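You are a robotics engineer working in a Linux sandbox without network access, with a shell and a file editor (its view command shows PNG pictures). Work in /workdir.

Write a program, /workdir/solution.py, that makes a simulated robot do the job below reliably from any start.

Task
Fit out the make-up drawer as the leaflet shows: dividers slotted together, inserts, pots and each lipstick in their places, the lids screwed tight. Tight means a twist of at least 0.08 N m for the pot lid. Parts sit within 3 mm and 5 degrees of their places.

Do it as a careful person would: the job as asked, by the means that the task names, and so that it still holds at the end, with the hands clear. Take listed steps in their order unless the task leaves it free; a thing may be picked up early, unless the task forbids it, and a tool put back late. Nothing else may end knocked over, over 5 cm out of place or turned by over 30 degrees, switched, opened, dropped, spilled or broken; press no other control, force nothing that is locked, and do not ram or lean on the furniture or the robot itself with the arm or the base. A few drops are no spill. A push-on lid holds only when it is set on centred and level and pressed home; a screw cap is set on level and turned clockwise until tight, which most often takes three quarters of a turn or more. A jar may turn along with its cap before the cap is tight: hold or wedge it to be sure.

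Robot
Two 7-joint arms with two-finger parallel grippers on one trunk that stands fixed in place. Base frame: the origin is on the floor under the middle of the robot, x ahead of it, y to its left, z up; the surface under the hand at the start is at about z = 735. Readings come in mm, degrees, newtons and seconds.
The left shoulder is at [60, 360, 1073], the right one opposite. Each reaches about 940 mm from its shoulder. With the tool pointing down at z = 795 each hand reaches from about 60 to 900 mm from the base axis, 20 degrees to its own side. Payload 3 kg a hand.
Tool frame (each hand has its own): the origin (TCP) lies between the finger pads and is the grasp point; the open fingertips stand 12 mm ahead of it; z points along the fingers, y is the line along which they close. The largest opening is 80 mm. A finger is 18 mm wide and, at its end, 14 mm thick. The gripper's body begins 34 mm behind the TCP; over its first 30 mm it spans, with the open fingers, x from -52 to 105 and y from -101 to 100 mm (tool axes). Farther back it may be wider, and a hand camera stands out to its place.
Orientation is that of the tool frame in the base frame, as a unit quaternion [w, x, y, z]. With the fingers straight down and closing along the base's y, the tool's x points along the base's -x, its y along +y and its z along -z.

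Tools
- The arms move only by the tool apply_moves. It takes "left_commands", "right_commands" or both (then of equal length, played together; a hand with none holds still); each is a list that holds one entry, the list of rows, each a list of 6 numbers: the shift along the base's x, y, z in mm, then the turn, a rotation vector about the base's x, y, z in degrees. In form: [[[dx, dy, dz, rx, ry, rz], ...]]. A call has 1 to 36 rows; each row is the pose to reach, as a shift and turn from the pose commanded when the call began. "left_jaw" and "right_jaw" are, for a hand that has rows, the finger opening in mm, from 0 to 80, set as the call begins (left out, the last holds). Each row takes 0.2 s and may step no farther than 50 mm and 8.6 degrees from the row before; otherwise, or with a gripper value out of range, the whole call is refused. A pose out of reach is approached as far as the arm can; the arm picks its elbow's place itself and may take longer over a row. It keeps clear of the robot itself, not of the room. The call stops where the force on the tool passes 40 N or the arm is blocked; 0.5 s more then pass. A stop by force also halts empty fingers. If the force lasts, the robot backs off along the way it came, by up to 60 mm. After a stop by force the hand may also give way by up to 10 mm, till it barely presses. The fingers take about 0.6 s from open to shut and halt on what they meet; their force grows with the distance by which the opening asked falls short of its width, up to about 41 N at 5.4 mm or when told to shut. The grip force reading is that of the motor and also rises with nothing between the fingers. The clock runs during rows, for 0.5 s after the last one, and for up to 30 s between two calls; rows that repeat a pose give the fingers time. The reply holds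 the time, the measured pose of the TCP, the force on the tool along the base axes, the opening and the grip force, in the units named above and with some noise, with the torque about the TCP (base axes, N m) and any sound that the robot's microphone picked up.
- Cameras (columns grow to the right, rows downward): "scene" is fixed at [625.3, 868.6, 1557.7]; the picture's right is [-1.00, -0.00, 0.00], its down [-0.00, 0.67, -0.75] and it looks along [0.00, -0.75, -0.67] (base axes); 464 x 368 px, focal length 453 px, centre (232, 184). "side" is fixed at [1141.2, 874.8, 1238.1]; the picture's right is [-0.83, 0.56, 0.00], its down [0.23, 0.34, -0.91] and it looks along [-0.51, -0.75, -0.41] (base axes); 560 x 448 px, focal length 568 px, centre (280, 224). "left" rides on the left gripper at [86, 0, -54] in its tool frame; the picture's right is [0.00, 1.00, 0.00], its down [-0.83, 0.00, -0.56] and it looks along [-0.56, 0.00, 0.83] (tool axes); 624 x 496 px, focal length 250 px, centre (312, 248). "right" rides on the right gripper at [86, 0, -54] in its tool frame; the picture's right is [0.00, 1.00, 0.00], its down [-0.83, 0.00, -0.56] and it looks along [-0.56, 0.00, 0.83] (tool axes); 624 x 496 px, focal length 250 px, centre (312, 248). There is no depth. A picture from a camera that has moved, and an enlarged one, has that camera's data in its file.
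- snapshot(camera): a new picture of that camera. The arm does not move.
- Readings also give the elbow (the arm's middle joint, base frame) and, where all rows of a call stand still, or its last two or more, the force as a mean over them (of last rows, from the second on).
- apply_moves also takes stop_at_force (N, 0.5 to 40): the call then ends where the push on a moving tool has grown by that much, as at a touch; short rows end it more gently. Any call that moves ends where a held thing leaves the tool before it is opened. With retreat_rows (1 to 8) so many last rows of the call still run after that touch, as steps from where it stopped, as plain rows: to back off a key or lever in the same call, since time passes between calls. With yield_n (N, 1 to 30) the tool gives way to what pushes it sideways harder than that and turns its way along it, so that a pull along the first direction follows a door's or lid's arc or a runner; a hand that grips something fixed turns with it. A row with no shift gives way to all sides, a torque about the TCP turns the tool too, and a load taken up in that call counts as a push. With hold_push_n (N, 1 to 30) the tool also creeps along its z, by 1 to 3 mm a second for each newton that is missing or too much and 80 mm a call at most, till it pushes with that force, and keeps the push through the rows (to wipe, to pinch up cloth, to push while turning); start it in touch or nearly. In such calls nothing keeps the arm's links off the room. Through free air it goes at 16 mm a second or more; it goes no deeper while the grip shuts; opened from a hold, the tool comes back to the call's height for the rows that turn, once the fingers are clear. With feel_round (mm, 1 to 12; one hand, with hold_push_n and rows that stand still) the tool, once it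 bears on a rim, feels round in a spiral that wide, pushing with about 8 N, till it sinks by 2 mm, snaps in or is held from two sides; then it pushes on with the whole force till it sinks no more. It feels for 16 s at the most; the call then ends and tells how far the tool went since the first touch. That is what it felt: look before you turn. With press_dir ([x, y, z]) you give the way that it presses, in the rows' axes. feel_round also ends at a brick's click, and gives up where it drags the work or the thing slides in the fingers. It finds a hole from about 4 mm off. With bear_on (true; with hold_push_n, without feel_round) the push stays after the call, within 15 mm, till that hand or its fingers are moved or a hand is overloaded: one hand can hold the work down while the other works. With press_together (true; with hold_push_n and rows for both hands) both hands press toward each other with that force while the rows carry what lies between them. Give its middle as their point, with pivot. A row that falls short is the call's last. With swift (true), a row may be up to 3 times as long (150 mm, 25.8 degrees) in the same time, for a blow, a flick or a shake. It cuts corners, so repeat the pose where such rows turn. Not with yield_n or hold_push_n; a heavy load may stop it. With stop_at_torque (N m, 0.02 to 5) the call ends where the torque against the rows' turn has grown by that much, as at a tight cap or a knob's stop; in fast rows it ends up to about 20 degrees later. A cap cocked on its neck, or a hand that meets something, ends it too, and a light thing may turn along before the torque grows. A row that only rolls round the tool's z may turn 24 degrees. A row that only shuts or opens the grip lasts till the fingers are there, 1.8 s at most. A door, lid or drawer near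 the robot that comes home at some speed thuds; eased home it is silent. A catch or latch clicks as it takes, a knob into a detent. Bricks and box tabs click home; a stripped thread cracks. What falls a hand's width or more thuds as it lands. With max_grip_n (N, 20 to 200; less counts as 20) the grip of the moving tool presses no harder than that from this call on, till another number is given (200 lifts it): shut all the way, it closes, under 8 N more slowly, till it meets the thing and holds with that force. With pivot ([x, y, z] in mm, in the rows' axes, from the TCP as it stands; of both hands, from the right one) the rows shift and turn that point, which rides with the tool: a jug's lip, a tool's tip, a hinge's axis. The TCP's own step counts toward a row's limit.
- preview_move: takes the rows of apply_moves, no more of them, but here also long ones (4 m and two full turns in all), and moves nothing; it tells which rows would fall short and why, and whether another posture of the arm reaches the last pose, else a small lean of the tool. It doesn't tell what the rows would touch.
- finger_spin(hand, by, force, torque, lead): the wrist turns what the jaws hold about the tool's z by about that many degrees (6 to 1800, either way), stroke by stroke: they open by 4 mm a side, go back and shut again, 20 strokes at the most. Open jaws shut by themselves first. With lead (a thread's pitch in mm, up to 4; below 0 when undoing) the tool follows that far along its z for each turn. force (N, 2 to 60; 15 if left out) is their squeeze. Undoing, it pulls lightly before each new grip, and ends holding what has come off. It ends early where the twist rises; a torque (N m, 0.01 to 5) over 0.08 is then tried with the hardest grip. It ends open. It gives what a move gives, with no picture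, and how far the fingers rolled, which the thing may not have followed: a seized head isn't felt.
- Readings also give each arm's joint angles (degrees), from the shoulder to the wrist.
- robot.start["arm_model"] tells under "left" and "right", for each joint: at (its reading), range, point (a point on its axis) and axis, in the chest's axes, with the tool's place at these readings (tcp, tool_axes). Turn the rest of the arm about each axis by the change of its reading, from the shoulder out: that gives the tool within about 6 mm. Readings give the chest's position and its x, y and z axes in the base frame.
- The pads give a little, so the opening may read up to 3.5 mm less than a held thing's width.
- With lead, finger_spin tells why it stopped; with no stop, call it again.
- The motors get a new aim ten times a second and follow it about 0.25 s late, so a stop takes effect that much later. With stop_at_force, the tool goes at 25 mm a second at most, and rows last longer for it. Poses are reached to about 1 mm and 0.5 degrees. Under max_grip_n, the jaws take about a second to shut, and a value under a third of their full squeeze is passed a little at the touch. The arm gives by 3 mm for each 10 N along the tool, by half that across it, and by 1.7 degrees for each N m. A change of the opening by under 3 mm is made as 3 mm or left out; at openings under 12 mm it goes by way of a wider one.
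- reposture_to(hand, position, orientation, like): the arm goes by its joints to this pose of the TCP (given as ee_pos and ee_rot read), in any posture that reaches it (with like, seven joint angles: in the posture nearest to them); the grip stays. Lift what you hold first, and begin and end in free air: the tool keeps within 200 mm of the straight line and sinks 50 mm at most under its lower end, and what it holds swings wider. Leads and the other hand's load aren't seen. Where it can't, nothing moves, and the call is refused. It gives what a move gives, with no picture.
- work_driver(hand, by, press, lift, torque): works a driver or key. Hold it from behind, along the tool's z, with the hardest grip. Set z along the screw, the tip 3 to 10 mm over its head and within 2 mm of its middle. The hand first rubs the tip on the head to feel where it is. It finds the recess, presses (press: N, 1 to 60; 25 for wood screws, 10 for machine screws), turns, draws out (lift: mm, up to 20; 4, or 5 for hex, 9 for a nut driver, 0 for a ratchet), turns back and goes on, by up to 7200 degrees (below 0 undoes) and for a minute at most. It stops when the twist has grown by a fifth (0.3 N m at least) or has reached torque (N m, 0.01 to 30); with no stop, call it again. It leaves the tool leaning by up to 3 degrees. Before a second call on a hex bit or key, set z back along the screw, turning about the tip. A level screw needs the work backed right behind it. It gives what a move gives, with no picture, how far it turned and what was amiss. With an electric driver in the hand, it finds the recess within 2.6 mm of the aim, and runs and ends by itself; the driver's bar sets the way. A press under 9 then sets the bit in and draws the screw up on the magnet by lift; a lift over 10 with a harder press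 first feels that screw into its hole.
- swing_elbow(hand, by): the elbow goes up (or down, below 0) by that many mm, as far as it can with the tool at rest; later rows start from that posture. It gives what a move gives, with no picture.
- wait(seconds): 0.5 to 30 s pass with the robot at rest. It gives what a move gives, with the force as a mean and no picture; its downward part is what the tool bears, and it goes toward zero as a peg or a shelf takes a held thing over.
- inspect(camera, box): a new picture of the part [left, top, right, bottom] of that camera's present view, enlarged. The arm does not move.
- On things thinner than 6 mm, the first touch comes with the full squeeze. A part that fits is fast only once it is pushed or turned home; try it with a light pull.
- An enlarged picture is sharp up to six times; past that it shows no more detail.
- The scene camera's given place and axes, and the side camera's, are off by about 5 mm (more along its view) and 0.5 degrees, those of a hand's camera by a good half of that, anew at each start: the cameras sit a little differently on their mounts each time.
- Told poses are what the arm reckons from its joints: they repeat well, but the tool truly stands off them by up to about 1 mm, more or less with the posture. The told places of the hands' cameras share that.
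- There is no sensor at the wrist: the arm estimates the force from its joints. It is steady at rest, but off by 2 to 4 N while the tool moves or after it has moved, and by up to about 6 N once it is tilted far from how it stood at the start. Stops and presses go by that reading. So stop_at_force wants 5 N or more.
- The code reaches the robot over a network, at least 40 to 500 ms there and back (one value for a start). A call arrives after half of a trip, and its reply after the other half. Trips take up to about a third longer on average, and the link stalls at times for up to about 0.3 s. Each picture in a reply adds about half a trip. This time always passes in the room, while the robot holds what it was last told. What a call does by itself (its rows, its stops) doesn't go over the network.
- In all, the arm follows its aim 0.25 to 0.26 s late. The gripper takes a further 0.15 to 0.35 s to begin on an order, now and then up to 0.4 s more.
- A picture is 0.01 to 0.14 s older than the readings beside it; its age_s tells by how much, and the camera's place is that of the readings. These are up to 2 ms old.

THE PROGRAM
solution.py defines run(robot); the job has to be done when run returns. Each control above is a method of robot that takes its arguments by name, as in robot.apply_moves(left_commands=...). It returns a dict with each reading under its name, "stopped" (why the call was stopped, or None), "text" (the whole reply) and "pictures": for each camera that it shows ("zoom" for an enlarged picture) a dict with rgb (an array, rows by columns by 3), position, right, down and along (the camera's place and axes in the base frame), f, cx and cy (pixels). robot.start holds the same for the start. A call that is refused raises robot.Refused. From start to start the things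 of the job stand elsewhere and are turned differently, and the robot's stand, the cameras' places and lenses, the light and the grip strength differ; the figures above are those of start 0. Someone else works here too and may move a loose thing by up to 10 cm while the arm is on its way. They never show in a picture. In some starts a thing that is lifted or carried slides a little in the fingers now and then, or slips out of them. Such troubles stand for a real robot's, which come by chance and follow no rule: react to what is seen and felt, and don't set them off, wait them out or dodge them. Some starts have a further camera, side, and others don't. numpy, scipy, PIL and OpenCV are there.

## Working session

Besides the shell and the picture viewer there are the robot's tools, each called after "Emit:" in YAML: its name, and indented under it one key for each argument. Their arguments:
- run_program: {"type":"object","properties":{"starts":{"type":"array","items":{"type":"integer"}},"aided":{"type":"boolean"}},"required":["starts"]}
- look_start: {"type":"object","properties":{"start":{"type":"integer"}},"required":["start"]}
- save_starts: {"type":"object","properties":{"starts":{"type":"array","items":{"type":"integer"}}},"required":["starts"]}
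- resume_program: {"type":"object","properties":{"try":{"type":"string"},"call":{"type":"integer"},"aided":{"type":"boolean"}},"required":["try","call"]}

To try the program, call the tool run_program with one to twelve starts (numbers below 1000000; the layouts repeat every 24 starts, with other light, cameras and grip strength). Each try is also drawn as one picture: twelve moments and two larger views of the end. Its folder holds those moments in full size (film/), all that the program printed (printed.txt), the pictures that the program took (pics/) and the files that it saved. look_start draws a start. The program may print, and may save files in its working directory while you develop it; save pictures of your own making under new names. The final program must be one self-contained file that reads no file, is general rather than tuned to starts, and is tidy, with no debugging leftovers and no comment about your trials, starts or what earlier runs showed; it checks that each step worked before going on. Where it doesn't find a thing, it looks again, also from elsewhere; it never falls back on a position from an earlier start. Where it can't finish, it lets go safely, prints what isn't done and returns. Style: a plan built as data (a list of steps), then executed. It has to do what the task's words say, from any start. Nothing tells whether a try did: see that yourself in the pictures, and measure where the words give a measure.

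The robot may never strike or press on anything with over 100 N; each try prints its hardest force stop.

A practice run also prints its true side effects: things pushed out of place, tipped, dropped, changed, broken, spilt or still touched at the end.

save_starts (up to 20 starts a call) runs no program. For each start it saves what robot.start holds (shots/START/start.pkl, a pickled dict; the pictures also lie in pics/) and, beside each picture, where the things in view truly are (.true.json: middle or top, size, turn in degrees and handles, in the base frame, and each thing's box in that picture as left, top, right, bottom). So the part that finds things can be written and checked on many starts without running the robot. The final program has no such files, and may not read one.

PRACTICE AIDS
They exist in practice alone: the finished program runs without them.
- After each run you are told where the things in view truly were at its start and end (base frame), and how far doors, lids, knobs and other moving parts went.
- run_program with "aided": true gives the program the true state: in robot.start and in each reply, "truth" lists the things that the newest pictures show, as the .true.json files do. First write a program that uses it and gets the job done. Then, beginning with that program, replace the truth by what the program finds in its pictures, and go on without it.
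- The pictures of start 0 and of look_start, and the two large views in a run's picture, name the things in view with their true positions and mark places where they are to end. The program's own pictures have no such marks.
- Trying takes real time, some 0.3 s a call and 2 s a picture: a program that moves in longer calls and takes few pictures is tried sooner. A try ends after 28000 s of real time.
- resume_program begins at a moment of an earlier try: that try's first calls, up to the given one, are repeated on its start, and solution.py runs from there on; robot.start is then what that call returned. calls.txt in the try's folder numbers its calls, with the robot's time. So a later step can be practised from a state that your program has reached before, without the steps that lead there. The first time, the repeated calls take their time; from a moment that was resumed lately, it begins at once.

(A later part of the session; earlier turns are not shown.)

```bash
cd /workdir; cat src/d_locate.py src/e_arm.py
```

```text
# ---------------------------------------------------------------- finding a thing however it lies

class Trace:
    """What a view tells of a body that is not among the known ones: the odds that each pixel shows each of its coats."""

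    def __init__(self, view, coats, bodies):
        size = np.array(view.rgb.shape[1::-1]) // 4
        table = view.meets(lattice(range(size[1]), range(size[0]))[:, ::-1] * 4 + 1.5, TABLE)
        solids = [solid.moved(pose) for shape, pose in view.blockers + bodies for solid in shape.solids]
        fronts = np.array([np.zeros(len(table))] + [solid.front(table, view.eye) for solid in solids])
        labels = fronts.argmax(0).reshape(size[::-1])
        self.view, self.size, self.points = view, size, table + fronts.max(0)[:, None] * (view.eye - table)
        self.depth, self.odds = view.local(self.points)[:, 2], []
        window = min(int(15 * view.focal / np.median(self.depth)), 49) * 2 + 1
        for colour, share, _, _ in coats:
            like = cv2.resize(view.likeness(colour), tuple(size), interpolation=cv2.INTER_AREA)
            on_table = cv2.medianBlur((255 * like * (labels == 0)).astype(np.uint8), window) / 255
            on_bodies = np.array(ndimage.mean(like, labels, np.unique(labels)))[np.searchsorted(np.unique(labels), labels)]
            usual = np.where(labels, on_bodies, on_table).clip(0.07, share)
            self.odds.append((like * np.log(share / usual) + (1 - like) * np.log((1 - share) / (1 - usual))).ravel())

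    def rate(self, points, weights, coated):
        """The weighted odds for each of many sets of points. coated tells which of the points have each coat."""
        q = (points - self.view.eye.astype(np.float32)) @ self.view.pose[:3, :3].astype(np.float32)
        u, v = ((q[..., k] * self.view.focal / np.maximum(q[..., 2], 1) + self.view.centre[k] + 0.5) / 4 for k in (0, 1))
        inside = (u > 0) & (u < self.size[0]) & (v > 0) & (v < self.size[1])
        index = inside * (v.astype(int) * self.size[0] + u.astype(int))
        weights = weights * (inside & (q[..., 2] < self.depth[index] + 3))
        return sum((odds[index] * weights) @ which for odds, which in zip(self.odds, coated))


class Relief:
    """The heights of the table and the known bodies around a centre."""

    def __init__(self, centre, half, bodies):
        self.origin, self.heights = centre[:2] - half, np.full((int(2 * half),) * 2, TABLE, np.float32)
        solids = [apply(pose, solid.corners) for shape, pose in bodies for solid in shape.solids]
        for corners in sorted(solids, key=lambda corners: corners[:, 2].max()):
            cv2.fillConvexPoly(self.heights, np.rint(hull(corners) - self.origin).astype(np.int32), corners[:, 2].max())

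    def gap(self, points):
        """How far each set of points can sink before it lies on something."""
        columns, rows = (np.clip(points[..., k] - self.origin[k], 0, len(self.heights) - 1).astype(int) for k in (0, 1))
        return (points[..., 2] - self.heights[rows, columns]).min(-1)


def lean_of(pose):
    """The rotation vector that lays the side of a thing that is most nearly on top level."""
    up = max(np.vstack([pose[:3, :3].T, -pose[:3, :3].T]), key=lambda axis: axis[2])
    return Rotation.align_vectors([[0, 0, 1]], [up])[0].as_rotvec(degrees=True)


def merit_of(found):
    return (found.score - 0.35) * found.count ** 0.5


def refit(shape, pose, views, others, span=4):
    """Fit a thing anew near a pose, letting it slide and turn over the ground only."""
    turn = np.degrees(2 * span / shape.size.max())
    return fit(shape.plain, pose, views, [3, 3, 0, 0, 0, 5], [span, span, 0, 0, 0, turn], frame(*apply(pose, shape.middle)), others)


def polish(kind, pose, views, others):
    """Fit a thing freely near a pose, trying it rolled a little, and a divider also with its notches on the other edge."""
    shape, middle = kind.shape.plain, frame(*kind.shape.middle)
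    if kind in DIVIDERS:
        spans, turns = [8, 3, 3, 0, 0, 0], [(roll, 0, 0) for roll in (0, 180, -24, -12, 12, 24)]
    else:
        spans, turns = [3, 3, 3, 0, 0, 0], [(0, 0, 0), *10 * np.eye(3), *-10 * np.eye(3)]
    best = Fit(pose, 0, 0)
    for _ in range(4):
        starts = [best.pose @ middle @ twist([0, 0, 0, *turn]) for turn in turns]
        found = max((fit(shape, start @ inv(middle), views, [3, 3, 3, 6, 6, 6], spans, start, others) for start in starts), key=merit_of)
        if best.count and merit_of(found) < merit_of(best) + 0.3:
            break
        best = found
    return best


class Hunt:
    """The search around a centre for a thing that may lie any way up, on the table or on other things."""

    def __init__(self, kind, views, bodies, centre, half):
        self.kind, self.shape, self.views, self.bodies = kind, kind.shape, views, bodies
        skin, self.areas = kind.shape.skin
        self.skin, self.coated = skin - kind.shape.middle, [(coat.low <= skin[:, 2]) & (skin[:, 2] < coat.high) for coat in kind.coats]
        self.traces = [Trace(view, kind.coats, bodies) for view in views]
        self.relief = Relief(centre, half + kind.shape.size.max(), bodies)
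        seeds = np.vstack([trace.points[trace.odds[0] > 0.5] for trace in self.traces])
        self.seeds = seeds[norm(seeds[:, :2] - centre[:2], axis=1) < half + kind.shape.size.max() / 2]

    def spread(self, turns, middles):
        return (self.skin @ turns.transpose(0, 2, 1) + middles[:, None]).astype(np.float32)

    def rate(self, turns, middles):
        """How well the thing covers patches of its colours, and rests on something, in each of many poses."""
        points, total = self.spread(turns, middles), 0
        for trace in self.traces:
            sight = np.einsum('nij,ni->nj', turns, middles - trace.view.eye)
            total += trace.rate(points, abs(sight) @ self.areas.T, self.coated) / norm(sight, axis=1)
        return total / self.areas.sum(0).max() / len(self.traces) - 0.01 * np.minimum(abs(self.relief.gap(points)), 10)

    def rating(self, pose):
        return self.rate(pose[None, :3, :3], apply(pose, [self.shape.middle]))[0]

    def guesses(self, count=3000):
        """For each side that the thing may lie on, the pose that rates best, the best of them first."""
        random, found = np.random.default_rng(len(self.seeds)), []
        levers = np.sqrt((self.skin ** 2).sum(1).mean() - (self.skin ** 2).mean(0))
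        for face in FACES if len(self.seeds) else []:
            lean = Rotation.from_rotvec(random.normal(0, 0.35, (count, 3)) * [1, 1, 0] * (random.random((count, 1)) < 0.5))
            turns = (lean * Rotation.from_rotvec(random.random((count, 1)) * [0, 0, 2 * np.pi])).as_matrix() @ face[:3, :3]
            middles = random.choice(self.seeds, count) - np.einsum('nij,nj->ni', turns, random.choice(self.skin, count))
            middles[:, 2] -= self.relief.gap(self.spread(turns, middles))
            for step in np.geomspace(5, 0.5, 18):
                best = np.argsort(-self.rate(turns, middles))[:40].repeat(12)
                moves = random.normal(0, step, (len(best), 6)) * (random.random((len(best), 6)) < 0.6)
                moves[::12] = 0
                middles = middles[best] + np.einsum('nij,nj->ni', turns[best], moves[:, :3])
                turns = turns[best] @ Rotation.from_rotvec(0.7 * moves[:, 3:] / levers).as_matrix()
            found.append(np.eye(4))
            found[-1][:3, :3], found[-1][:3, 3] = turns[0], middles[0] - turns[0] @ self.shape.middle
        return sorted(found, key=self.rating, reverse=True)

    def level_out(self, pose):
        """A pose turned about the body's middle till it lies level, and set on what is under it."""
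        pivot = frame(*apply(pose, self.shape.middle))
        turned = twist([0, 0, 0, *lean_of(pose)]) @ inv(pivot) @ pose
        core = apply(pivot @ np.diag([0.8, 0.8, 1, 1]) @ turned, self.shape.skin[0])
        return raised(pivot @ turned, -self.relief.gap(core))

    def locate(self, hunches):
        """The best edge fit near the guesses or as in one of the hunches."""
        shape, middle, guesses = self.shape, frame(*self.shape.middle), self.guesses()
        least = max([0.05] + [0.6 * self.rating(pose) for pose in guesses])
        yaws = range(0, self.kind.period or 1, 90 if np.ptp(shape.size[:2]) < 3 else 180)
        starts = [pose @ middle @ flip @ frame(yaw=yaw) @ inv(middle) for pose in guesses for flip in FACES[:2] for yaw in yaws]
        starts = [pose for pose in starts if self.rating(pose) > least]
        free = [fit(shape.plain, start, self.views, [3, 3, 3, 6, 6, 6], None, start @ middle, self.bodies, reaches=(4, 3, 2, 1.2, 0.8))
                for start in starts]
        free += [polish(self.kind, found.pose, self.views, self.bodies) for found in sorted(free, key=merit_of)[-3:]]
        level = [self.level_out(pose) for pose in starts + [f.pose for f in free] if norm(lean_of(pose)) < 20]
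        fits = [(0.04, refit(shape, pose, self.views, self.bodies)) for pose in level + hunches]
        fits += [(-0.1 * (norm(lean_of(f.pose)) < 6), f) for f in free] + [(0, Fit(np.eye(4), 0, 0))]
        return max(fits, key=lambda pair: merit_of(pair[1]) + pair[0] * pair[1].count ** 0.5)[1]


# ---------------------------------------------------------------- one arm

class Trouble(Exception):
    """Something went wrong that a fresh attempt may mend."""


class FellShort(Trouble):
    """An arm did not get to a pose from the posture that it was in."""


class Arm:
    """An arm with its gripper and camera. pose and width are its newest readings.

    Each move ends a little beside the place that was asked for. stray tells by how much, from the mean over the last moves."""

    def __init__(self, robot, side):
        self.robot, self.side = robot, side
        self.sign = 1 if side == 'left' else -1
        model = robot.start['arm_model'][side]
        self.shoulder = np.add(robot.start['chest position'], model['point'][1])
        self.roll_range, self.easy_joints = model['range'][6], model['at']
        self.parking = tool_pose(346, 525 * self.sign, 1100, 0)
        self.note(robot.start)
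        self.lens = View(robot.snapshot(camera=side)['pictures'][side])
        self.camera = inv(self.pose) @ self.lens.told
        self.mount, self.white, self.stray, self.moves = np.eye(4), 210.0, np.zeros(3), 0

    def note(self, reply):
        w, x, y, z = reply[self.side + '_ee_rot']
        self.pose = np.eye(4)
        self.pose[:3, :3], self.pose[:3, 3] = Rotation.from_quat([x, y, z, w]).as_matrix(), reply[self.side + '_ee_pos']
        self.width = reply[self.side + '_gripper_width']
        self.force = np.array(reply[self.side + '_wrist_force'])
        self.elbow = np.array(reply[self.side + '_elbow'])
        return reply['stopped']

    @property
    def aim(self):
        return frame(*-self.stray) @ self.pose

    @property
    def body(self):
        return [(hand_shape(round(self.width), True), self.pose)]

    def posture(self, tool):
        """The wrist's distance from the shoulder, the arm's azimuth and the last joint's angle for a tool pose."""
        axis = tool[:3, 2]
        flange = tool[:3, 3] - 207 * axis - self.shoulder
        outward = flange - (flange @ axis) * axis
        middle = np.mean(self.roll_range)
        roll = middle + wrap(self.sign * (heading_of(tool) - bearing(flange)) - middle)
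        return norm(flange - 88 * outward / norm(outward)), bearing(flange), roll

    def strain(self, tool, margin=0):
        """Zero for an easy pose, rising toward the arm's limits, infinite beyond them."""
        stretch, _, roll = self.posture(tool)
        spare = min(roll - self.roll_range[0], self.roll_range[1] - roll) - margin
        if not 188 < stretch < 708 or spare < 12 or norm(tool[:2, 3]) < 230:
            return np.inf
        return max(0, stretch - 660) / 20 + max(0, 290 - stretch) / 20 + max(0, 45 - spare) / 10

    def strain_below(self, tool):
        """The worst strain on the way down to a pose."""
        return max(self.strain(tool), self.strain(at_height(tool, TABLE + 150)))

    def line(self, a, b, step=45.0, turn=8.0):
        """Poses from a straight to b, eased at both ends, turning the way that the last joint can."""
        (_, azimuth_a, roll_a), (_, azimuth_b, roll_b) = self.posture(a), self.posture(b)
        swing = azimuth_b - azimuth_a + self.sign * (roll_b - roll_a)
        rest = untwist(inv(frame(yaw=swing) @ a) @ b) * [0, 0, 0, 1, 1, 1]
        shift = b[:3, 3] - a[:3, 3]
        count = int(max(norm(shift) / step, (abs(swing) + norm(rest)) / turn) + 0.5) + 1
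        poses = []
        for t in np.r_[(np.arange(count) + 0.5) / count, 1]:
            poses.append(frame(yaw=t * swing) @ a @ twist(t * rest))
            poses[-1][:3, 3] = a[:3, 3] + t * shift
        return poses

    def commands(self, poses):
        rows, last = [], np.zeros(3)
        for pose in poses:
            turn = untwist(pose @ inv(self.pose))[3:]
            last = min(turn, turn * (1 - 360 / max(norm(turn), 1e-6)), key=lambda t: norm(t - last))
            rows.append(np.r_[pose[:3, 3] - self.aim[:3, 3], last].round(3).tolist())
        return {self.side + '_commands': [rows]}

    def reaches(self, waypoints):
        poses = [p for a, b in zip([self.pose] + waypoints, waypoints) for p in self.line(a, b, 2000, 120)]
        return 'every row is in reach' in self.robot.preview_move(**self.commands(poses[:36]))['text']

    def play(self, poses, jaw=None, **options):
        """Run through the poses, a row each. Tells why it was stopped, if it was."""
        if jaw is not None:
            options[self.side + '_jaw'] = float(jaw)
        stopped = self.note(self.robot.apply_moves(**self.commands(poses), **options))
        stray = self.pose[:3, 3] - poses[-1][:3, 3]
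        self.moves = 1 if stopped or norm(stray) > 1.6 else min(self.moves + 1, 6)
        self.stray = stray * (1 - 1 / self.moves)
        if stopped and 'left the tool' in stopped:
            raise Trouble(f'something slipped out of the {self.side} hand')
        return stopped

    def go(self, target, step=45.0, jaw=None):
        """Move through free air."""
        for _ in range(3):
            poses = self.line(self.pose, target, step) + [target]
            for part in np.array_split(poses, len(poses) // 21 + 1):
                if self.play(part, jaw):
                    raise Trouble(f'the {self.side} arm was stopped on its way')
                if norm(self.pose[:3, 3] - part[-1][:3, 3]) > 3 or norm(untwist(self.pose @ inv(part[-1]))[3:]) > 2:
                    log('  short', self.side, untwist(self.pose @ inv(part[-1]))[3:], self.pose[:3, 3] - part[-1][:3, 3])
                    break
            else:
                return
        raise FellShort(f'the {self.side} arm fell short')

    def raise_elbow(self):
        """Bring the elbow back up if turning the hand has swung it far out."""
        azimuth = self.posture(self.pose)[1]
        if abs(apply(inv(frame(*self.shoulder, azimuth)), self.elbow)[1]) > 150:
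            before = self.elbow
            self.note(self.robot.swing_elbow(hand=self.side, by=300))
            log('elbow', self.side, before, self.elbow)

    def unwind(self):
        """Go as near to the parking spot as can be, and take up an easy posture there."""
        spot = self.parking
        for target in (at_height(self.pose, spot[2, 3]), spot):
            with suppress(FellShort):
                self.go(target)
        x, y, z, w = Rotation.from_matrix(spot[:3, :3]).as_quat()
        self.note(self.robot.reposture_to(hand=self.side, position=spot[:3, 3].tolist(), orientation=[w, x, y, z],
                                          like=self.easy_joints))

    def feel(self, target, force=7.0, step=4.0, start=None):
        """Move slowly until something is touched. Tells whether it was."""
        poses = self.line(self.aim if start is None else start, target, max(step, norm(target[:3, 3] - self.pose[:3, 3]) / 30), 2.0)
        return bool(self.play(poses, stop_at_force=force))

    def jaws(self, opening):
        self.play([self.aim] * 5, opening)
        return self.width

    def look(self, points=None):
        """A picture from the hand, enlarged on the points if there are any."""
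        size = np.array(self.lens.rgb.shape[1::-1])
        low, high = np.zeros(2), size
        if points is not None:
            uv = self.lens.project(apply(self.lens.told @ inv(self.pose @ self.camera @ self.mount), points))
            low, high = np.clip([uv.min(0), uv.max(0)], 0, size)
            half = size * np.clip(((high - low + 12) / size).max(), 1 / 6, 1) / 2
            middle = np.clip((low + high) / 2, half, size - half)
            low, high = middle - half, middle + half
        if (high - low)[0] < 0.9 * size[0]:
            box = np.rint(np.r_[low, high]).astype(int).tolist()
            picture = self.robot.inspect(camera=self.side, box=box)['pictures']['zoom']
        else:
            picture = self.robot.snapshot(camera=self.side)['pictures'][self.side]
        view = View(picture, self.mount, self.white)
        self.pose = view.told @ inv(self.camera)
        view.blockers.append((hand_shape(round(self.width)), self.pose))
        return view

    def aimed(self, target, height, heading, pitch):
        """The tool pose at a height from which the camera looks at a point."""
        tool = tool_pose(0, 0, height, heading, pitch)
        camera = tool @ self.camera
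        hit = camera[:3, 3] + camera[:3, 2] * (target[2] - camera[2, 3]) / camera[2, 2]
        return frame(*(target[:2] - hit[:2])) @ tool
```

```bash
cd /workdir; cat src/f_scene.py
```

```text
# ---------------------------------------------------------------- what is where

class Thing:
    """A thing on the table. It rides along with its carrier, which is an arm, another thing or nothing."""

    def __init__(self, kind, pose, carrier=None):
        self.kind, self.shape, self.carrier = kind, kind.shape, carrier
        self.pose, self.failed_grips, self.views = pose, [], []

    @property
    def pose(self):
        return self.local if self.carrier is None else self.carrier.pose @ self.local

    @pose.setter
    def pose(self, pose):
        self.local = pose if self.carrier is None else inv(self.carrier.pose) @ pose

    def hand_to(self, carrier):
        pose, self.carrier = self.pose, carrier
        self.pose = pose

    @property
    def corners(self):
        return apply(self.pose, self.shape.corners)

    @property
    def outline(self):
        return hull(self.corners)


class Scene:
    """The two arms and all that is known of the things around them."""

    def __init__(self, robot):
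        self.robot = robot
        self.arms = [Arm(robot, 'left'), Arm(robot, 'right')]
        self.things, self.missing = [], []
        self.drawer = self.leaflet = self.rack = None

    def add(self, kind, pose, carrier=None):
        self.things.append(Thing(kind, pose, carrier))
        return self.things[-1]

    def bodies(self, *without):
        return [(t.shape, t.pose) for t in self.things if t not in without]

    def loose(self):
        """The parts that stand on the table."""
        return [t for t in self.things if t.carrier is None and t.kind.hold]

    def riders(self, holder):
        return [t for t in self.things if t.carrier is holder]

    def forget(self, thing):
        """Count a thing as missing, so that it is sought anew around where it was."""
        thing.hand_to(None)
        self.things.remove(thing)
        self.missing.append(thing)

    def lose(self, *things):
        for thing in things:
            self.forget(thing)
        raise Trouble('not where it was: ' + ', '.join(t.kind.name for t in things))

    # ---- moving about

    def clearance(self, points, *without):
        """How near any of the points come to the table or to a thing."""
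        least = points[:, 2].min() - TABLE
        for thing in self.things:
            if thing not in without and not isinstance(thing.carrier, Arm):
                corners = thing.corners
                near = points[((points > corners.min(0) - 25) & (points < corners.max(0) + 25)).all(1)]
                if len(near):
                    least = min(least, -thing.shape.depth(thing.pose, near).max())
        return least

    def other(self, arm):
        return self.arms[self.arms[0] is arm]

    def load(self, arm):
        return next((t for t in self.things if t.carrier is arm), None)

    def park(self, arm):
        if norm(arm.pose[:3, 3] - arm.parking[:3, 3]) > 20:
            self.route(arm, arm.parking)

    def travel(self, arm, target, jaw=None):
        """Take an arm to a pose, with the other one out of its way."""
        self.park(self.other(arm))
        self.route(arm, target, jaw)

    def route(self, arm, target, jaw=None):
        try:
            self.cross(arm, target, jaw)
        except FellShort:
            log('UNWIND', arm.side)
            arm.unwind()
            self.cross(arm, target, jaw)

    def cross(self, arm, target, jaw):
        """Rise, cross over at the lowest height that clears everything, even if a held divider should swing, and come down."""
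        held = self.load(arm)
        skin = hand_points(80 if held is None else round(arm.width))
        if held:
            skin = np.vstack([skin, apply(held.local, held.shape.corners)])
        lowest = min(apply(arm.pose, skin)[:, 2].min() - arm.pose[2, 3], apply(target, skin)[:, 2].min() - target[2, 3])
        if held and held.kind in DIVIDERS:
            skin = np.vstack([skin] + [apply(twist([0, 0, 0, 0, swing, 0]) @ held.local, held.shape.corners) for swing in (-35, 35)])
        for height in TABLE - lowest + np.array([84, 120, 150, 180, 230, 290]):
            start, end = (at_height(p, max(p[2, 3], height)) for p in (arm.pose, target))
            swept = np.vstack([apply(p, skin) for p in arm.line(start, end, 25, 6)])
            if self.leaflet and self.clearance(swept) > 10:
                break
        if start[2, 3] > arm.pose[2, 3] + 3:
            arm.go(start)
        arm.go(end, jaw=jaw)
        arm.raise_elbow()
        if end[2, 3] > target[2, 3]:
            arm.go(target)

    def viewpoint(self, arm, target, height, turn=0.0):
        """A pose that the arm can take, at about that height and heading, to look at a point; None if there is none."""
        azimuth = bearing(target - arm.shoulder)
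        for share, pitch, lift in itertools.product((1, 0.6, 0), (-12, 0, 12, 24), (0, 60)):
            tool = arm.aimed(target, height + lift, azimuth + share * turn, pitch)
            if arm.strain(tool) < 2 and self.clearance(apply(tool, hand_points(80))) > 25 and arm.reaches([tool]):
                return tool
        return None

    def glance(self, arm, target, height, turn=0.0, points=None):
        """A list with the picture from such a viewpoint, empty if there is none."""
        self.park(self.other(arm))
        tool = self.viewpoint(arm, target, height, turn)
        if tool is None:
            return []
        self.travel(arm, tool, 80)
        return [arm.look(points)]

    def nearest_arm(self, point):
        return min(self.arms, key=lambda arm: norm(arm.shoulder - point))


class Surveyor(Scene):
    """Finds things with the cameras."""

    # ---- the first survey

    def find_drawer(self):
        pictures = [self.robot.snapshot(camera=name)['pictures'][name] for name in self.robot.start['pictures']]
        found = max((spot_drawer(View(p)) for p in pictures), key=lambda f: f.score)
        for x, y in itertools.product((650, 400), (0, 400, -400)):
            if found.score < 0.6:
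                aim = np.array([x, y, TABLE])
                found = max([found] + [spot_drawer(v) for v in self.glance(self.nearest_arm(aim), aim, HIGH)],
                            key=lambda f: f.score)
        if found.score < 0.5:
            raise Trouble('the drawer is not to be seen')
        self.drawer = self.add(DRAWER, levelled(found.pose, TABLE))

    def overview(self, arm):
        """Pictures from above of this arm's share of the table around the drawer."""
        aims = apply(self.drawer.pose, np.c_[disc(1, 8) * [280, 230], np.zeros(8)])
        stops = [(aim, 0) for aim in aims if self.nearest_arm(aim) is arm]
        stops += [(self.drawer.pose[:3, 3], turn) for turn in (-60, 60)]
        return [view for aim, turn in stops for view in self.glance(arm, aim, HIGH, turn)]

    def calibrate(self, arm, views):
        """Learn from pictures of the empty drawer how the hand's camera truly sits and what white looks like in it."""
        fits = [calibrate(views, self.drawer.pose @ frame(yaw=turn)) for turn in (0, 180)]
        found, mount = max(fits, key=lambda f: f[0].score)
        if found.score < 0.45:
            raise Trouble(f'the {arm.side} camera does not make out the drawer')
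        self.drawer.pose, arm.mount, arm.white = found.pose, mount, white_of(views, found.pose)
        for view in views:
            view.pose, view.white = view.told @ mount, arm.white

    def survey(self):
        self.things, self.leaflet = [], None
        self.find_drawer()
        arms = sorted(self.arms, key=lambda arm: -norm(arm.shoulder - self.drawer.pose[:3, 3]))
        shots = {arm: self.overview(arm) for arm in arms}
        for arm in arms:
            if shots[arm]:
                self.calibrate(arm, shots[arm])
        self.leaflet = self.find_leaflet(sum(shots.values(), []))
        for arm in arms[::-1]:
            for turn, height in ((-120, 170), (-60, 130), (0, 110), (40, 150), (80, 130)):
                shots[arm] += self.glance(arm, self.drawer.pose[:3, 3], TABLE + height, turn * arm.sign)
            if shots[arm]:
                self.calibrate(arm, shots[arm])
        self.check_drawer()
        return sum(shots.values(), [])

    def candidates(self, kind, views, half, count):
        """Places around the drawer that look like a kind of thing and are not taken by a known one."""
        step, yaws = {'leaflet': (8, range(0, 360, 5)), 'rack': (5, range(0, 360, 5)),
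                      'lipstick stand': (3, range(0, 90, 10))}.get(kind.name, (3, [0]))
        big = [(t.shape, t.pose) for t in self.things if t in (self.drawer, self.leaflet)]
        return scan(kind, views, self.drawer.pose[:3, 3], half, step, yaws, count, [t.outline for t in self.things], big)

    def find_leaflet(self, views):
        pose, match = self.candidates(LEAFLET, views, 450, 1)[0]
        if match < 0.3:
            raise Trouble('the leaflet is not to be seen')
        return self.add(LEAFLET, fit(LEAFLET.shape, pose, views, [10, 10, 0, 0, 0, 3], [12, 12, 0, 0, 0, 4],
                                     others=self.bodies(), reaches=(5, 4, 3)).pose)

    def find_rack(self, views):
        pose, match = self.candidates(RACK, views, 520, 1)[0]
        if match < 0.45:
            raise Trouble('the rack of dividers is not to be seen')
        self.rack = self.add(RACK, pose)
        for y in RACK_SLOTS:
            self.add(LONG if y > 0 else SHORT, pose @ frame(0, y, RACK_FLOOR), self.rack)
        self.rack.pose = self.rack_home = self.fit_holder(self.rack, pose, views, [3, 3, 0, 0, 0, 2], [12, 12, 0, 0, 0, 4]).pose

    def fit_holder(self, holder, pose, views, sigma, spans):
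        """Fit the rack or the drawer together with the dividers that stand in it."""
        dividers = [t for t in self.riders(holder) if t.kind in DIVIDERS]
        shape = holder.shape
        for divider in dividers:
            shape = shape.plus(divider.shape, divider.local)
        return fit(shape, pose, views, sigma, spans, others=self.bodies(holder, *dividers))

    def find(self, kind, views, count):
        """The poses of up to so many upright things of a kind, the surest first."""
        rated = []
        for pose, match in self.candidates(kind, views, 540, count + 2):
            if match > 0.25:
                found = settle(kind, pose, views, self.bodies())
                rated.append((match * found.score, found.pose))
        return [pose for rating, pose in sorted(rated, key=lambda r: -r[0]) if rating > 0.17][:count]

    def take_stock(self):
        """Find the drawer, the leaflet, the rack and all the loose parts."""
        views = self.survey()
        self.find_rack(views)
        for kind, count in STOCK:
            for pose in self.find(kind, views, count):
                self.add(kind, pose)
        self.table = hull(np.vstack([t.corners for t in self.loose() + [self.drawer, self.rack]]))

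    # ---- finding things again

    def search_host(self, host, views, radius):
        """The best fit of the drawer or the rack, tried at many poses around where it was."""
        starts = [levelled(host.pose, TABLE) @ frame(x, y, 0, yaw) for x, y in lattice(*[np.arange(-radius, radius + 1, 30)] * 2)
                  for yaw in (-20, -10, 0, 10, 20) if np.hypot(x, y) < radius + 15]
        return max((self.fit_holder(host, start, views, [3, 3, 0, 0, 0, 2], [16, 16, 0, 0, 0, 5]) for start in starts),
                   key=lambda f: f.score * min(f.count, 400) ** 0.5)

    def sight_host(self, arm, host, views):
        """Measure anew where the drawer, the rack or a thing in the drawer stands."""
        level = levelled(host.pose, TABLE if host.carrier is None else TABLE + FLOOR)
        sigma = [3, 3, 1, 0.2, 0.2, 1] if host is self.drawer else [2, 2, 0.7, 0.2, 0.2, 2]
        found = self.fit_holder(host, level, views, sigma, [4, 4, 0, 0, 0, 0])
        log('host', host.kind.name, untwist(inv(level) @ found.pose), found.score, found.count)
        shifted = host.carrier is None and self.search_host(host, views, 0).score > found.score + 0.08
        if found.score > 0.55 and found.count > 25 and not shifted:
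            host.pose = found.pose
            return
        holder, back = host.carrier or host, arm.pose
        found = self.search_host(holder, [arm.look()], 0)
        if found.score < 0.55:
            arm.go(at_height(back, max(back[2, 3], TABLE + 220)))
            found = self.search_host(holder, [arm.look()], 120)
        log('host sought', untwist(inv(holder.pose) @ found.pose), found.score, found.count)
        if found.score < 0.55:
            raise Trouble(f'the {holder.kind.name} is not to be seen')
        before, holder.pose = holder.pose, found.pose
        if norm(holder.corners - apply(before, holder.shape.corners), axis=1).max() > 12:
            raise Trouble(f'the {holder.kind.name} has moved')
        arm.go(back)

    def check_drawer(self):
        middle = self.drawer.pose[:3, 3]
        arm = self.nearest_arm(middle)
        self.sight_host(arm, self.drawer, self.glance(arm, middle, TABLE + 200))

    def gone(self, things, views):
        """Those of the things that the views show not to be where they were."""
        fits = [refit(t.shape, t.pose, views, self.bodies(t)) for t in things]
        log('  watch', [(t.kind.name, round(float(f.score), 2), f.count) for t, f in zip(things, fits) if f.count > 30])
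        return [t for t, found in zip(things, fits) if found.count > 30 and found.score < 0.35]

    def free_slots(self, *without):
        taken = [t.local[1, 3] for t in self.riders(self.rack) if t not in without]
        return [y for y in RACK_SLOTS if all(abs(y - other) > 10 for other in taken)]

    def seek(self, kind, centre, *hunches):
        """Look for one more thing of a kind around a point, from more sides if need be. Tells whether it was found."""
        arm, centre, views = self.nearest_arm(centre), np.r_[centre[:2], TABLE], []
        area = centre + np.c_[disc(120 + kind.shape.size.max() / 2), np.zeros(16)]
        for stops in (((0, 290), (-50, 220), (50, 220)), ((-110, 250), (110, 250))):
            views += [view for turn, height in stops for view in self.glance(arm, centre, TABLE + height, turn, area)]
            if not views:
                continue
            for thing in self.gone(self.loose(), views):
                self.forget(thing)
            found = self.fit_holder(self.rack, self.rack.pose, views, [2, 2, 0, 0, 0, 2], [6, 6, 0, 0, 0, 3])
            if found.score > 0.55 and found.count > 300:
                self.rack.pose = found.pose
            slots = [self.rack.pose @ frame(x, y, RACK_FLOOR) for y in self.free_slots() for x in range(-24, 25, 8)]
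            found = Hunt(kind, views, self.bodies(), centre, 130).locate(list(hunches) + slots * (kind in DIVIDERS))
            log('sought', kind.name, found.score, found.count, 'tilt', round(tilt_of(found.pose)), 'lean', round(norm(lean_of(found.pose))), apply(found.pose, kind.shape.middle) - centre, 'in drawer', apply(inv(self.drawer.pose) @ found.pose, kind.shape.middle), 'in rack', apply(inv(self.rack.pose) @ found.pose, kind.shape.middle))
            if found.score > 0.55 and found.count > 60:
                self.admit(kind, found.pose).views = views
                return True
        return False

    def admit(self, kind, pose):
        """Note a thing that was found; a divider that stands in a slot rides with the rack."""
        thing = self.add(kind, pose if kind.period else pose @ frame(yaw=bearing(pose[2])))
        x, y, z = (inv(self.rack.pose) @ pose)[:3, 3]
        slot = min(RACK_SLOTS, key=lambda slot: abs(slot - y))
        if kind in DIVIDERS and tilt_of(pose) < 6 and abs(x) < 60 and abs(y - slot) < 2 and abs(z - RACK_FLOOR) < 3:
            thing.carrier, thing.local = self.rack, frame(x, slot, RACK_FLOOR)
        return thing

    def seek_missing(self):
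        for _ in range(8):
            if self.missing:
                thing = self.missing.pop(0)
                stood = [thing.pose] * int(thing.corners[:, 2].min() < TABLE + RIM)
                self.seek(thing.kind, apply(thing.pose, thing.shape.middle), *stood)

    def seek_everywhere(self, kind):
        views = [view for arm in self.arms for view in self.overview(arm)]
        tried = []
        for pose in Hunt(kind, views, self.bodies(), self.drawer.pose[:3, 3], 540).guesses():
            if gap(kind.shape.footprint(pose), self.table) < 150 and all(apart(pose, other) > 80 for other in tried):
                tried.append(pose)
                if self.seek(kind, apply(pose, kind.shape.middle)):
                    return True
        return False
```

```bash
cd /workdir; cat src/g_handle.py
```

```text
# ---------------------------------------------------------------- picking and placing

# A place for a thing: its host (None: the table), its pose in the host, the height there of the first edge that it has to
# pass on the way down, how far aside it keeps until then, and the least drop.
Place = namedtuple('Place', 'host pose mouth aside drop', defaults=((0, 0), 0))
# A grip: the tool's pose and the side that it comes from, both in the thing's frame, the width and depth held, and its pitch.
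Grip = namedtuple('Grip', 'pose side width depth pitch cost')
# One way to carry a thing: the opening to take it with, the pose that it is to have in its host,
# the opening to leave it with, and how far above that pose the fingers must let go.
Way = namedtuple('Way', 'arm grip opening goal release drop', defaults=(None,) * 4)


def face_grips(shape, face, hold):
    """The grips from the side that the z of a face's frame points to."""
    found, body = [], hand_points(80)[hand_points(80)[:, 2] < -30]
    for heading, offset, depth, pitch in itertools.product(hold.headings, hold.offsets, hold.depths, range(-28, 29, 7)):
        height = hold.top - depth + depth / 2 * np.cos(np.radians(pitch)) + 9 * abs(np.sin(np.radians(pitch)))
        pose = face @ frame(0, 0, height, heading) @ tool_pose(-offset, 0, 0, 0, pitch) @ frame(z=depth / 2 - FINGERTIP)
        if shape.depth(np.eye(4), apply(pose, body)).max() < -5:
            cost = abs(pitch) / 7 + abs(offset) / 40 + (hold.depths[0] - depth) / 3
            found.append(Grip(pose, face[:3, 2], hold.width, depth, pitch, cost))
    return found


@lru_cache
def top_grips(shape, hold):
    return face_grips(shape, np.eye(4), hold)


@lru_cache
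def side_grips(shape, box, period):
    """The grips on a block from its other sides. A plate can also be taken from above anywhere along it, or aslant by its edges."""
    found, plate = [], box[1] < 6
    aslant = [face @ twist([0, 0, 0, roll, 0, 0]) for face in FACES[2:4] for roll in (-32, -16, 16, 32)]
    for face in FACES + aslant if plate else FACES[1:]:
        size = abs(face[:3, :3]) @ box
        base = frame(z=box[2] / 2) @ inv(face) @ frame(z=-size[2] / 2)
        axes = [k for k in (0, 1) if size[k] < 62]
        for k in [k for k in axes if abs(face[k, 2]) < 0.5] or axes:
            end = size[1 - k] / 2 - 10
            hold = Hold(size[k], size[2], (14, 8), (90 - 90 * k, 270 - 90 * k), np.linspace(-end, end, 2 * int(end / 24 + 0.9) + 1))
            if plate and size[k] > 6:
                hold = hold._replace(depths=(size[2] + 4, size[2] - 0.5))
            elif not period:
                hold = hold._replace(offsets=(0,), **(dict(headings=ANY) if face is FACES[1] else dict(depths=(26,))))
            found += face_grips(shape, base, hold)
    return found


def tool_at(pose, grip, back=0.0):
    """The tool's pose for a grip on a thing at a pose, so far back along its way in."""
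    return pose @ frame(*back * grip.side) @ grip.pose


def frame_of(host):
    return np.eye(4) if host is None else host.pose


def pressing(point, heading, pitch):
    """The tool pose at which the lowest edge of the fingertips lies across a point."""
    return tool_pose(*point, heading, pitch) @ frame(-9 * np.sign(pitch), 0, -FINGERTIP)


class Handler(Surveyor):
    """Takes things up and sets them into their places."""

    # ---- choosing a way

    def hand_room(self, tool, opening, thing):
        return self.clearance(apply(tool, hand_points(opening)), thing)

    def opening_for(self, thing, start, grip):
        """The cost and the widest opening with which the fingers fit around a thing, or None."""
        tool = tool_at(start, grip, max(0, 7 - grip.depth))
        for cost, slack, margin in ((0, 7, 3), (0.7, 4.5, 1.5), (2, 2.5, 0.7), (3, 1.5, 0.3)):
            opening = max(grip.width + 2 * slack, 13)
            if self.hand_room(tool, opening, thing) > margin:
                shuts = all(self.hand_room(tool, width, thing) > 0 for width in np.arange(grip.width + 2, opening, 6))
                return (cost, opening) if shuts else None
        return None

    def release_for(self, thing, way, place):
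        """The cost, the opening and the drop with which the fingers can let go of a thing, or None."""
        tool = frame_of(place.host) @ way.goal @ way.grip.pose
        guided = min(0.55 * (place.mouth - place.pose[2, 3]), 15)
        for drop, (cost, slack) in itertools.product(np.arange(place.drop, guided + 0.1, 2), ((0, 4), (0.3, 1.5))):
            opening = max(way.grip.width + 2 * slack, 13)
            if self.hand_room(raised(tool, drop), opening, thing) > 0.6:
                return cost + (drop - place.drop) / 6, opening, drop
        return None

    def takings(self, thing, start, grips):
        """The arms and grips that reach a thing at a pose from above, with their costs."""
        for arm, grip in itertools.product(self.arms, grips):
            slant = np.degrees(np.arccos(np.clip(start[2, :3] @ grip.side, -1, 1)))
            if slant < 48:
                setbacks = sum(abs(grip.pose[:3, 1] @ other.pose[:3, 1]) > 0.9 for other in thing.failed_grips)
                strain = arm.strain_below(start @ grip.pose) + (arm.pose[2, 3] > HIGH)
                yield grip.cost + slant / 10 + 2 * setbacks + strain, Way(arm, grip)

    def ways(self, thing, start, place, takings=None):
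        """The ways to carry a thing from a pose to a place, or just to take it, with their costs, the easiest first."""
        if takings is None:
            takings = self.takings(thing, start, top_grips(thing.shape, thing.kind.hold))
        options, order = [], itertools.count()

        def offer(cost, way):
            if cost < np.inf:
                heapq.heappush(options, (cost, next(order), way))

        for taking in takings:
            offer(*taking)
        while options:
            cost, _, way = heapq.heappop(options)
            if way.opening is None:
                if taking := self.opening_for(thing, start, way.grip):
                    offer(cost + taking[0], way._replace(opening=taking[1]))
            elif place is None or way.release:
                yield cost, way
            elif way.goal is None:
                roll = way.arm.posture(start @ way.grip.pose)[2]
                for turn in range(0, 360, thing.kind.period or 45):
                    goal = place.pose @ frame(yaw=turn)
                    leave = frame_of(place.host) @ goal @ way.grip.pose
                    offer(cost + way.arm.strain_below(leave) + abs(roll - way.arm.posture(leave)[2]) / 150, way._replace(goal=goal))
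            elif leaving := self.release_for(thing, way, place):
                offer(cost + leaving[0], way._replace(release=leaving[1], drop=leaving[2]))

    def effort(self, thing, start, place):
        return next(self.ways(thing, start, place), [np.inf])[0]

    def onward(self, thing, way, place):
        """The cost and the easiest way to a place with a given arm and grip; None if there is none."""
        return next(self.ways(thing, thing.pose, place, [(0, Way(*way[:3]))]), None)

    def choose(self, thing, place, takings=None):
        """The easiest way that the robot confirms it can follow, or None."""
        for cost, way in itertools.islice(self.ways(thing, thing.pose, place, takings), 20):
            self.park(self.other(way.arm))
            ends = [thing.pose] if place is None else [thing.pose, frame_of(place.host) @ way.goal]
            stops = [[at_height(tool, TABLE + 150), tool] for tool in (end @ way.grip.pose for end in ends)]
            if way.arm.reaches([pose for over, tool in stops for pose in (over, tool, over)]):
                log('way', thing.kind.name, way.arm.side, 'cost', float(cost), 'at', way.grip.pose[:3, 3], 'pitch', round(pitch_of(thing.pose @ way.grip.pose)), 'stretch', [round(way.arm.posture(s[1])[0]) for s in stops], way.opening, way.release, way.drop)
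                return way
        return None

    # ---- picking

    def watch(self, arm, thing):
        """Make sure that the things that stand around one are still where they were."""
        if gone := self.gone([t for t in self.loose() if t is not thing and apart(t.pose, thing.pose) < 160], [arm.look()]):
            self.lose(*gone)

    def relook(self, arm, thing):
        """Find a thing anew from close by."""
        if thing.carrier is self.rack:
            views = [arm.look()]
            self.sight_host(arm, self.rack, views)
            found = fit(thing.shape, thing.pose, views, [2, 0.3, 0, 0, 0, 0.2], [12, 0, 0, 0, 0, 0], others=self.bodies(thing))
        else:
            views = [arm.look(np.vstack([thing.corners + [x, y, 0] for x, y in square(12)]))]
            if tilt_of(thing.pose) < 1 and thing.kind not in DIVIDERS:
                found = settle(thing.kind, thing.pose, views, self.bodies(thing))
                found = found._replace(pose=nearest_twin(found.pose, thing.pose, thing.kind.period))
            else:
                thing.views = thing.views + views
                pose = polish(thing.kind, thing.pose, thing.views, self.bodies(thing)).pose
                found = refit(thing.shape, pose, views, self.bodies(thing))
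        log('relook', thing.kind.name, untwist(inv(thing.pose) @ found.pose), found.score, found.count)
        if found.count > 25:
            if found.score < 0.5:
                self.lose(thing)
            thing.pose = found.pose

    def close_on(self, thing, way):
        """Feel down to a grip and shut the fingers. A flat thing is taken with the fingertips on what it lies on."""
        arm, grip = way.arm, way.grip
        target = tool_at(thing.pose, grip, -2 * (grip.depth < 6))
        for _ in range(2):
            touched = arm.feel(target)
            short = norm(arm.pose[:3, 3] - tool_at(thing.pose, grip)[:3, 3])
            if short < (3 if touched or grip.depth < 6 else 1.2):
                break
        log('grip', thing.kind.name, untwist(inv(tool_at(thing.pose, grip)) @ arm.pose))
        if short > 3.5 or not max(grip.width - 5, 1.5) < arm.jaws(0) < grip.width + 2.5:
            thing.failed_grips, thing.views = thing.failed_grips + [grip], []
            arm.jaws(way.opening)
            arm.go(tool_at(thing.pose, grip, grip.depth + 15), 10)
            raise Trouble(f'the fingers did not get hold of the {thing.kind.name}')

    def grasp(self, thing, way):
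        arm, grip = way.arm, way.grip
        clear = max(grip.depth, thing.kind.hold.depths[0])
        self.travel(arm, raised(tool_at(thing.pose, grip, clear + 12), 48), way.opening)
        self.relook(arm, thing)
        self.watch(arm, thing)
        arm.go(tool_at(thing.pose, grip, clear + 12))
        self.relook(arm, thing)
        if self.hand_room(tool_at(thing.pose, grip, max(0, 7 - grip.depth)), way.opening, thing) < -0.5:
            raise Trouble(f'the fingers have no room around the {thing.kind.name}')
        self.close_on(thing, way)

    def take_over(self, thing, way):
        """Note that a thing is in a hand now, squared and centred by the fingers."""
        thing.hand_to(way.arm)
        off = untwist(thing.local @ way.grip.pose)
        thing.way = way
        thing.local = thing.gripped = twist(off * [thing.kind is not POT, 0, 1, 0, 1, 0]) @ inv(way.grip.pose)

    def pick(self, thing, way):
        self.grasp(thing, way)
        stood, thing.origin = tilt_of(thing.pose) < 1, (way.arm, way.arm.pose)
        self.take_over(thing, way)
        way.arm.go(raised(way.arm.pose, 25), 8)
        if not stood:
            self.sight_load(way.arm, thing, [way.arm.look(), way.arm.look(thing.corners)], 0)

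    # ---- placing

    def sight_load(self, arm, thing, views, doubt=0.055):
        """Measure where the held thing sits in the hand: as it was gripped, unless a slide fits better by more than the doubt."""
        start, others = arm.pose @ thing.gripped, self.bodies(thing) + self.other(arm).body
        pivot = arm.pose @ inv(tool_pose(0, 0, 0, 0, thing.way.grip.pitch))
        sigma, spans = ([0, 0.7, 0.3, 0.2, 0.2, 0.5], None) if thing.kind in DIVIDERS else ([1, 0.7, 0.7, 0.5, 1, 2], [2, 1, 0, 0, 0, 0])
        firm = fit(thing.shape, start, views, sigma, spans, pivot, others)
        slides = [fit(thing.shape, pivot @ frame(z=-down) @ inv(pivot) @ start, views, np.maximum(sigma, [1, 0, 2.5, 0, 2.5, 0]),
                      [0, 1, 3, 0, 8, 0], pivot, others) for down in (-2, 2, 7, 12) if doubt < 1]
        best = max([firm] + slides, key=lambda f: contrast(thing.shape, f.pose, views, others) * (1 + doubt * (f is firm)))
        log('load', 'SLID' * (best is not firm), *[x for f in (firm, best)[:1 + (best is not firm)] for x in (untwist(inv(pivot) @ f.pose @ inv(start) @ pivot), f.score, contrast(thing.shape, f.pose, views, others))], best.count, arm.width)
        if best.score < 0.25:
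            raise Trouble(f'the {thing.kind.name} is not to be seen in the hand')
        thing.pose = best.pose
        if best is not firm:
            thing.gripped = thing.local

    def sight(self, arm, thing, host, doubt=0.055):
        """Measure the held thing and its host. Gives the pictures."""
        views = [arm.look(None if host in (self.drawer, self.rack, None) else host.corners), arm.look(thing.corners)]
        self.sight_load(arm, thing, views, doubt)
        if host is not None:
            self.sight_host(arm, host, views)
        return views

    def line_up(self, arm, thing, place, way):
        """Tell whether the held thing is right over the mouth of its place; if it is not, move it there."""
        goal = frame_of(place.host) @ at_height(way.goal, place.mouth + 2.5)
        turn = untwist(goal @ inv(thing.pose))[3:]
        log('miss', untwist(inv(goal) @ thing.pose), arm.stray, arm.moves)
        if norm(turn) < 0.7 and abs(np.radians(turn[2])) * thing.shape.size[0] < 0.7:
            if norm(goal[:3, 3] - thing.pose[:3, 3]) < 1.3:
                return True
            turn *= 0
        # The arm cannot turn by less than half a degree, so a fine turn is made by way of a wider one.
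        tool, wide = (twist([*goal[:3, 3], *by]) @ frame(*-thing.pose[:3, 3]) @ arm.pose
                      for by in (turn, turn + [0, 0, 2 * (0 < norm(turn) < 0.7)]))
        arm.play(arm.line(arm.pose, raised(wide, 5), 3, 2)[-28:] + [raised(tool, dz) for dz in (4, 2.5, 1, 0)], stop_at_force=7)
        return False

    def lower(self, arm, thing, place, way):
        """Lower the lined-up thing into its place. Tells whether it went all the way in."""
        seat = raised(frame_of(place.host) @ way.goal, way.drop)
        tool = frame(*seat[:3, 3] - thing.pose[:3, 3]) @ arm.pose
        arm.feel(raised(tool, -3 * (way.drop == 0)), step=1.5, start=at_height(tool, arm.pose[2, 3]))
        log('down', thing.pose[2, 3] - seat[2, 3], untwist(inv(seat) @ thing.pose), arm.force)
        return thing.pose[2, 3] < seat[2, 3] + (5 if thing.kind in DIVIDERS else 2.5)

    def set_in(self, arm, thing, place, way, gate):
        """Bring a held thing down beside the walls to the mouth of its place, and lower it into that."""
        self.sight(arm, thing, place.host)
        arm.go(at_height(frame_of(place.host) @ gate, thing.pose[2, 3]) @ inv(thing.local))
        if arm.feel(frame_of(place.host) @ gate @ inv(thing.local)):
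            raise Trouble(f'the {thing.kind.name} met something on its way down')
        for again in (False, True, True, True):
            for count in range(6):
                self.sight(arm, thing, place.host, 0 if again and not count else 0.055)
                if self.line_up(arm, thing, place, way):
                    break
            start = arm.pose
            if self.lower(arm, thing, place, way):
                return
            log('RETRY')
            arm.go(raised(start, 3), 4)
        raise Trouble(f'the {thing.kind.name} did not go in')

    def sight_groove(self, divider, seat, views):
        """Turn the drawer about the far one of two grooves till the near one, which the camera sees best, fits exactly."""
        end = divider.shape.size[0] / 2 * np.sign(apply(inv(divider.pose), views[0].eye)[0])
        sides = Shape(DRAWER.shape.solids, [apply(seat, [(0.97 * end, y, 0), (end, y, 0)]) for y in (-2.35, 2.35)], 0.1)
        found = fit(sides, self.drawer.pose, views, [0, 0, 0, 0, 0, 1], None, self.drawer.pose @ seat @ frame(-end),
                    self.bodies(self.drawer), reaches=(1.5, 1, 0.8))
        log('groove', untwist(inv(self.drawer.pose @ seat @ frame(end)) @ found.pose @ seat @ frame(end)), found.score, found.count)
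        if found.score > 0.7:
            self.drawer.pose = found.pose

    def set_level(self, arm, divider, host, rest):
        """Lower a held divider onto an edge, where it turns level in the fingers: its tilt cannot be seen from the hand."""
        tool = host.pose @ rest @ inv(divider.local)
        arm.go(at_height(tool, arm.pose[2, 3]))
        arm.feel(raised(tool, 18))
        if not arm.feel(raised(tool, -8), step=1.5):
            raise Trouble(f'the {divider.kind.name} has slid in the fingers')
        log('rim', arm.pose[2, 3] - tool[2, 3], arm.force)
        divider.pose = host.pose @ levelled(inv(host.pose) @ divider.pose, rest[2, 3])
        divider.gripped = divider.local
        arm.go(raised(arm.aim, 6), 3)

    def slot_in(self, arm, divider, place, way, gate):
        """Set a held divider level beside its grooves or its slot in the rack, and lower it into them."""
        self.sight_host(arm, place.host, [arm.look()])
        self.set_level(arm, divider, place.host, at_height(gate, place.mouth))
        views = self.sight(arm, divider, place.host, 1)
        if place.host is self.drawer:
            self.sight_groove(divider, at_height(way.goal, RIM), views)
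        for _ in range(10):
            if self.line_up(arm, divider, place, way):
                break
        start = arm.pose
        if not self.lower(arm, divider, place, way):
            log('RETRY')
            arm.go(raised(start, 60), 8)
            raise Trouble(f'the {divider.kind.name} did not go in')

    def put(self, thing, place, way):
        arm, plate = way.arm, thing.kind in DIVIDERS
        gate = frame(*place.aside) @ at_height(way.goal, place.mouth + 2.5)
        above = frame_of(place.host) @ gate
        self.travel(arm, at_height(above, max(TABLE + 72, above[2, 3] + (100 if plate else 20))) @ inv(thing.local))
        if place.host and place.host.carrier:
            self.sight_host(arm, place.host.carrier, [arm.look()])
        (self.slot_in if plate else self.set_in)(arm, thing, place, way, gate)
        thing.hand_to(place.host)
        thing.local, thing.failed_grips = way.goal, []
        arm.jaws(way.release)
        arm.go(raised(arm.aim, thing.kind.hold.depths[0] + 35), 8)

    # ---- pressing with the fingertips

    def reach_down(self, points, thing, shift=(0, 0, 0)):
        """The arm and the tool pose with which the shut fingertips most easily press on a thing at one of some points,
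        with room to draw it along by a shift; None if there is none."""
        options, path = [], np.linspace(0, shift, int(norm(shift) / 3) + 1)[:, None] + [0, 0, 2]
        for point, arm, pitch, turn in itertools.product(points, self.arms, (0, 7, 14, 21, -7, -14), range(0, 360, 15)):
            tool = pressing(point, heading_of(arm.pose) + turn, pitch)
            strain = max(arm.strain_below(tool), arm.strain(frame(*shift) @ tool))
            options.append((strain + abs(pitch) / 7 + abs(wrap(turn)) / 90 + 2 * (arm.pose[2, 3] > HIGH), arm, tool))
        for cost, arm, tool in sorted(options, key=lambda option: option[0]):
            if cost < np.inf and self.clearance(np.vstack(apply(tool, hand_points(0)) + path), thing) > 1:
                return arm, tool
        return None

    def touch(self, arm, tool, force=6, above=4):
        """Feel down to a pose at which the fingertips should meet something. Gives how much higher they met it."""
        arm.go(raised(tool, above), 8)
        if not arm.feel(raised(tool, -8 - force / 3), force, 1.5):
            raise Trouble('the fingertips met nothing')
        return arm.pose[2, 3] - tool[2, 3]

    def rub(self, arm, centre, target, turn, push):
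        """Press the touching fingertips on a thing, draw its centre to a target, turn it about that, and lift off."""
        touch, down = inv(frame(*centre)) @ arm.pose, dict(hold_push_n=push, press_dir=[0, 0, -1])
        arm.play([arm.pose] * 6, **down)
        shares = np.r_[np.linspace(0, 1, int(norm(target - centre) / 4) + 2)[1:], np.ones(int(abs(turn) / 8.3) + 2)]
        turns = np.r_[np.linspace(0, turn, len(shares) - 1), turn]
        rows = [frame(*centre + share * (target - centre), 0, angle) @ touch for share, angle in zip(shares, turns)]
        for part in np.array_split(rows, len(rows) // 37 + 1):
            arm.play([at_height(row, arm.pose[2, 3]) for row in part], **down)
        log('rub', arm.side, round(pitch_of(arm.pose)), turn, push, 'off', arm.pose[:2, 3] - rows[-1][:2, 3], arm.force)
        arm.play([raised(arm.pose, dz) for dz in (4, 12, 22, 32, 32)])
```

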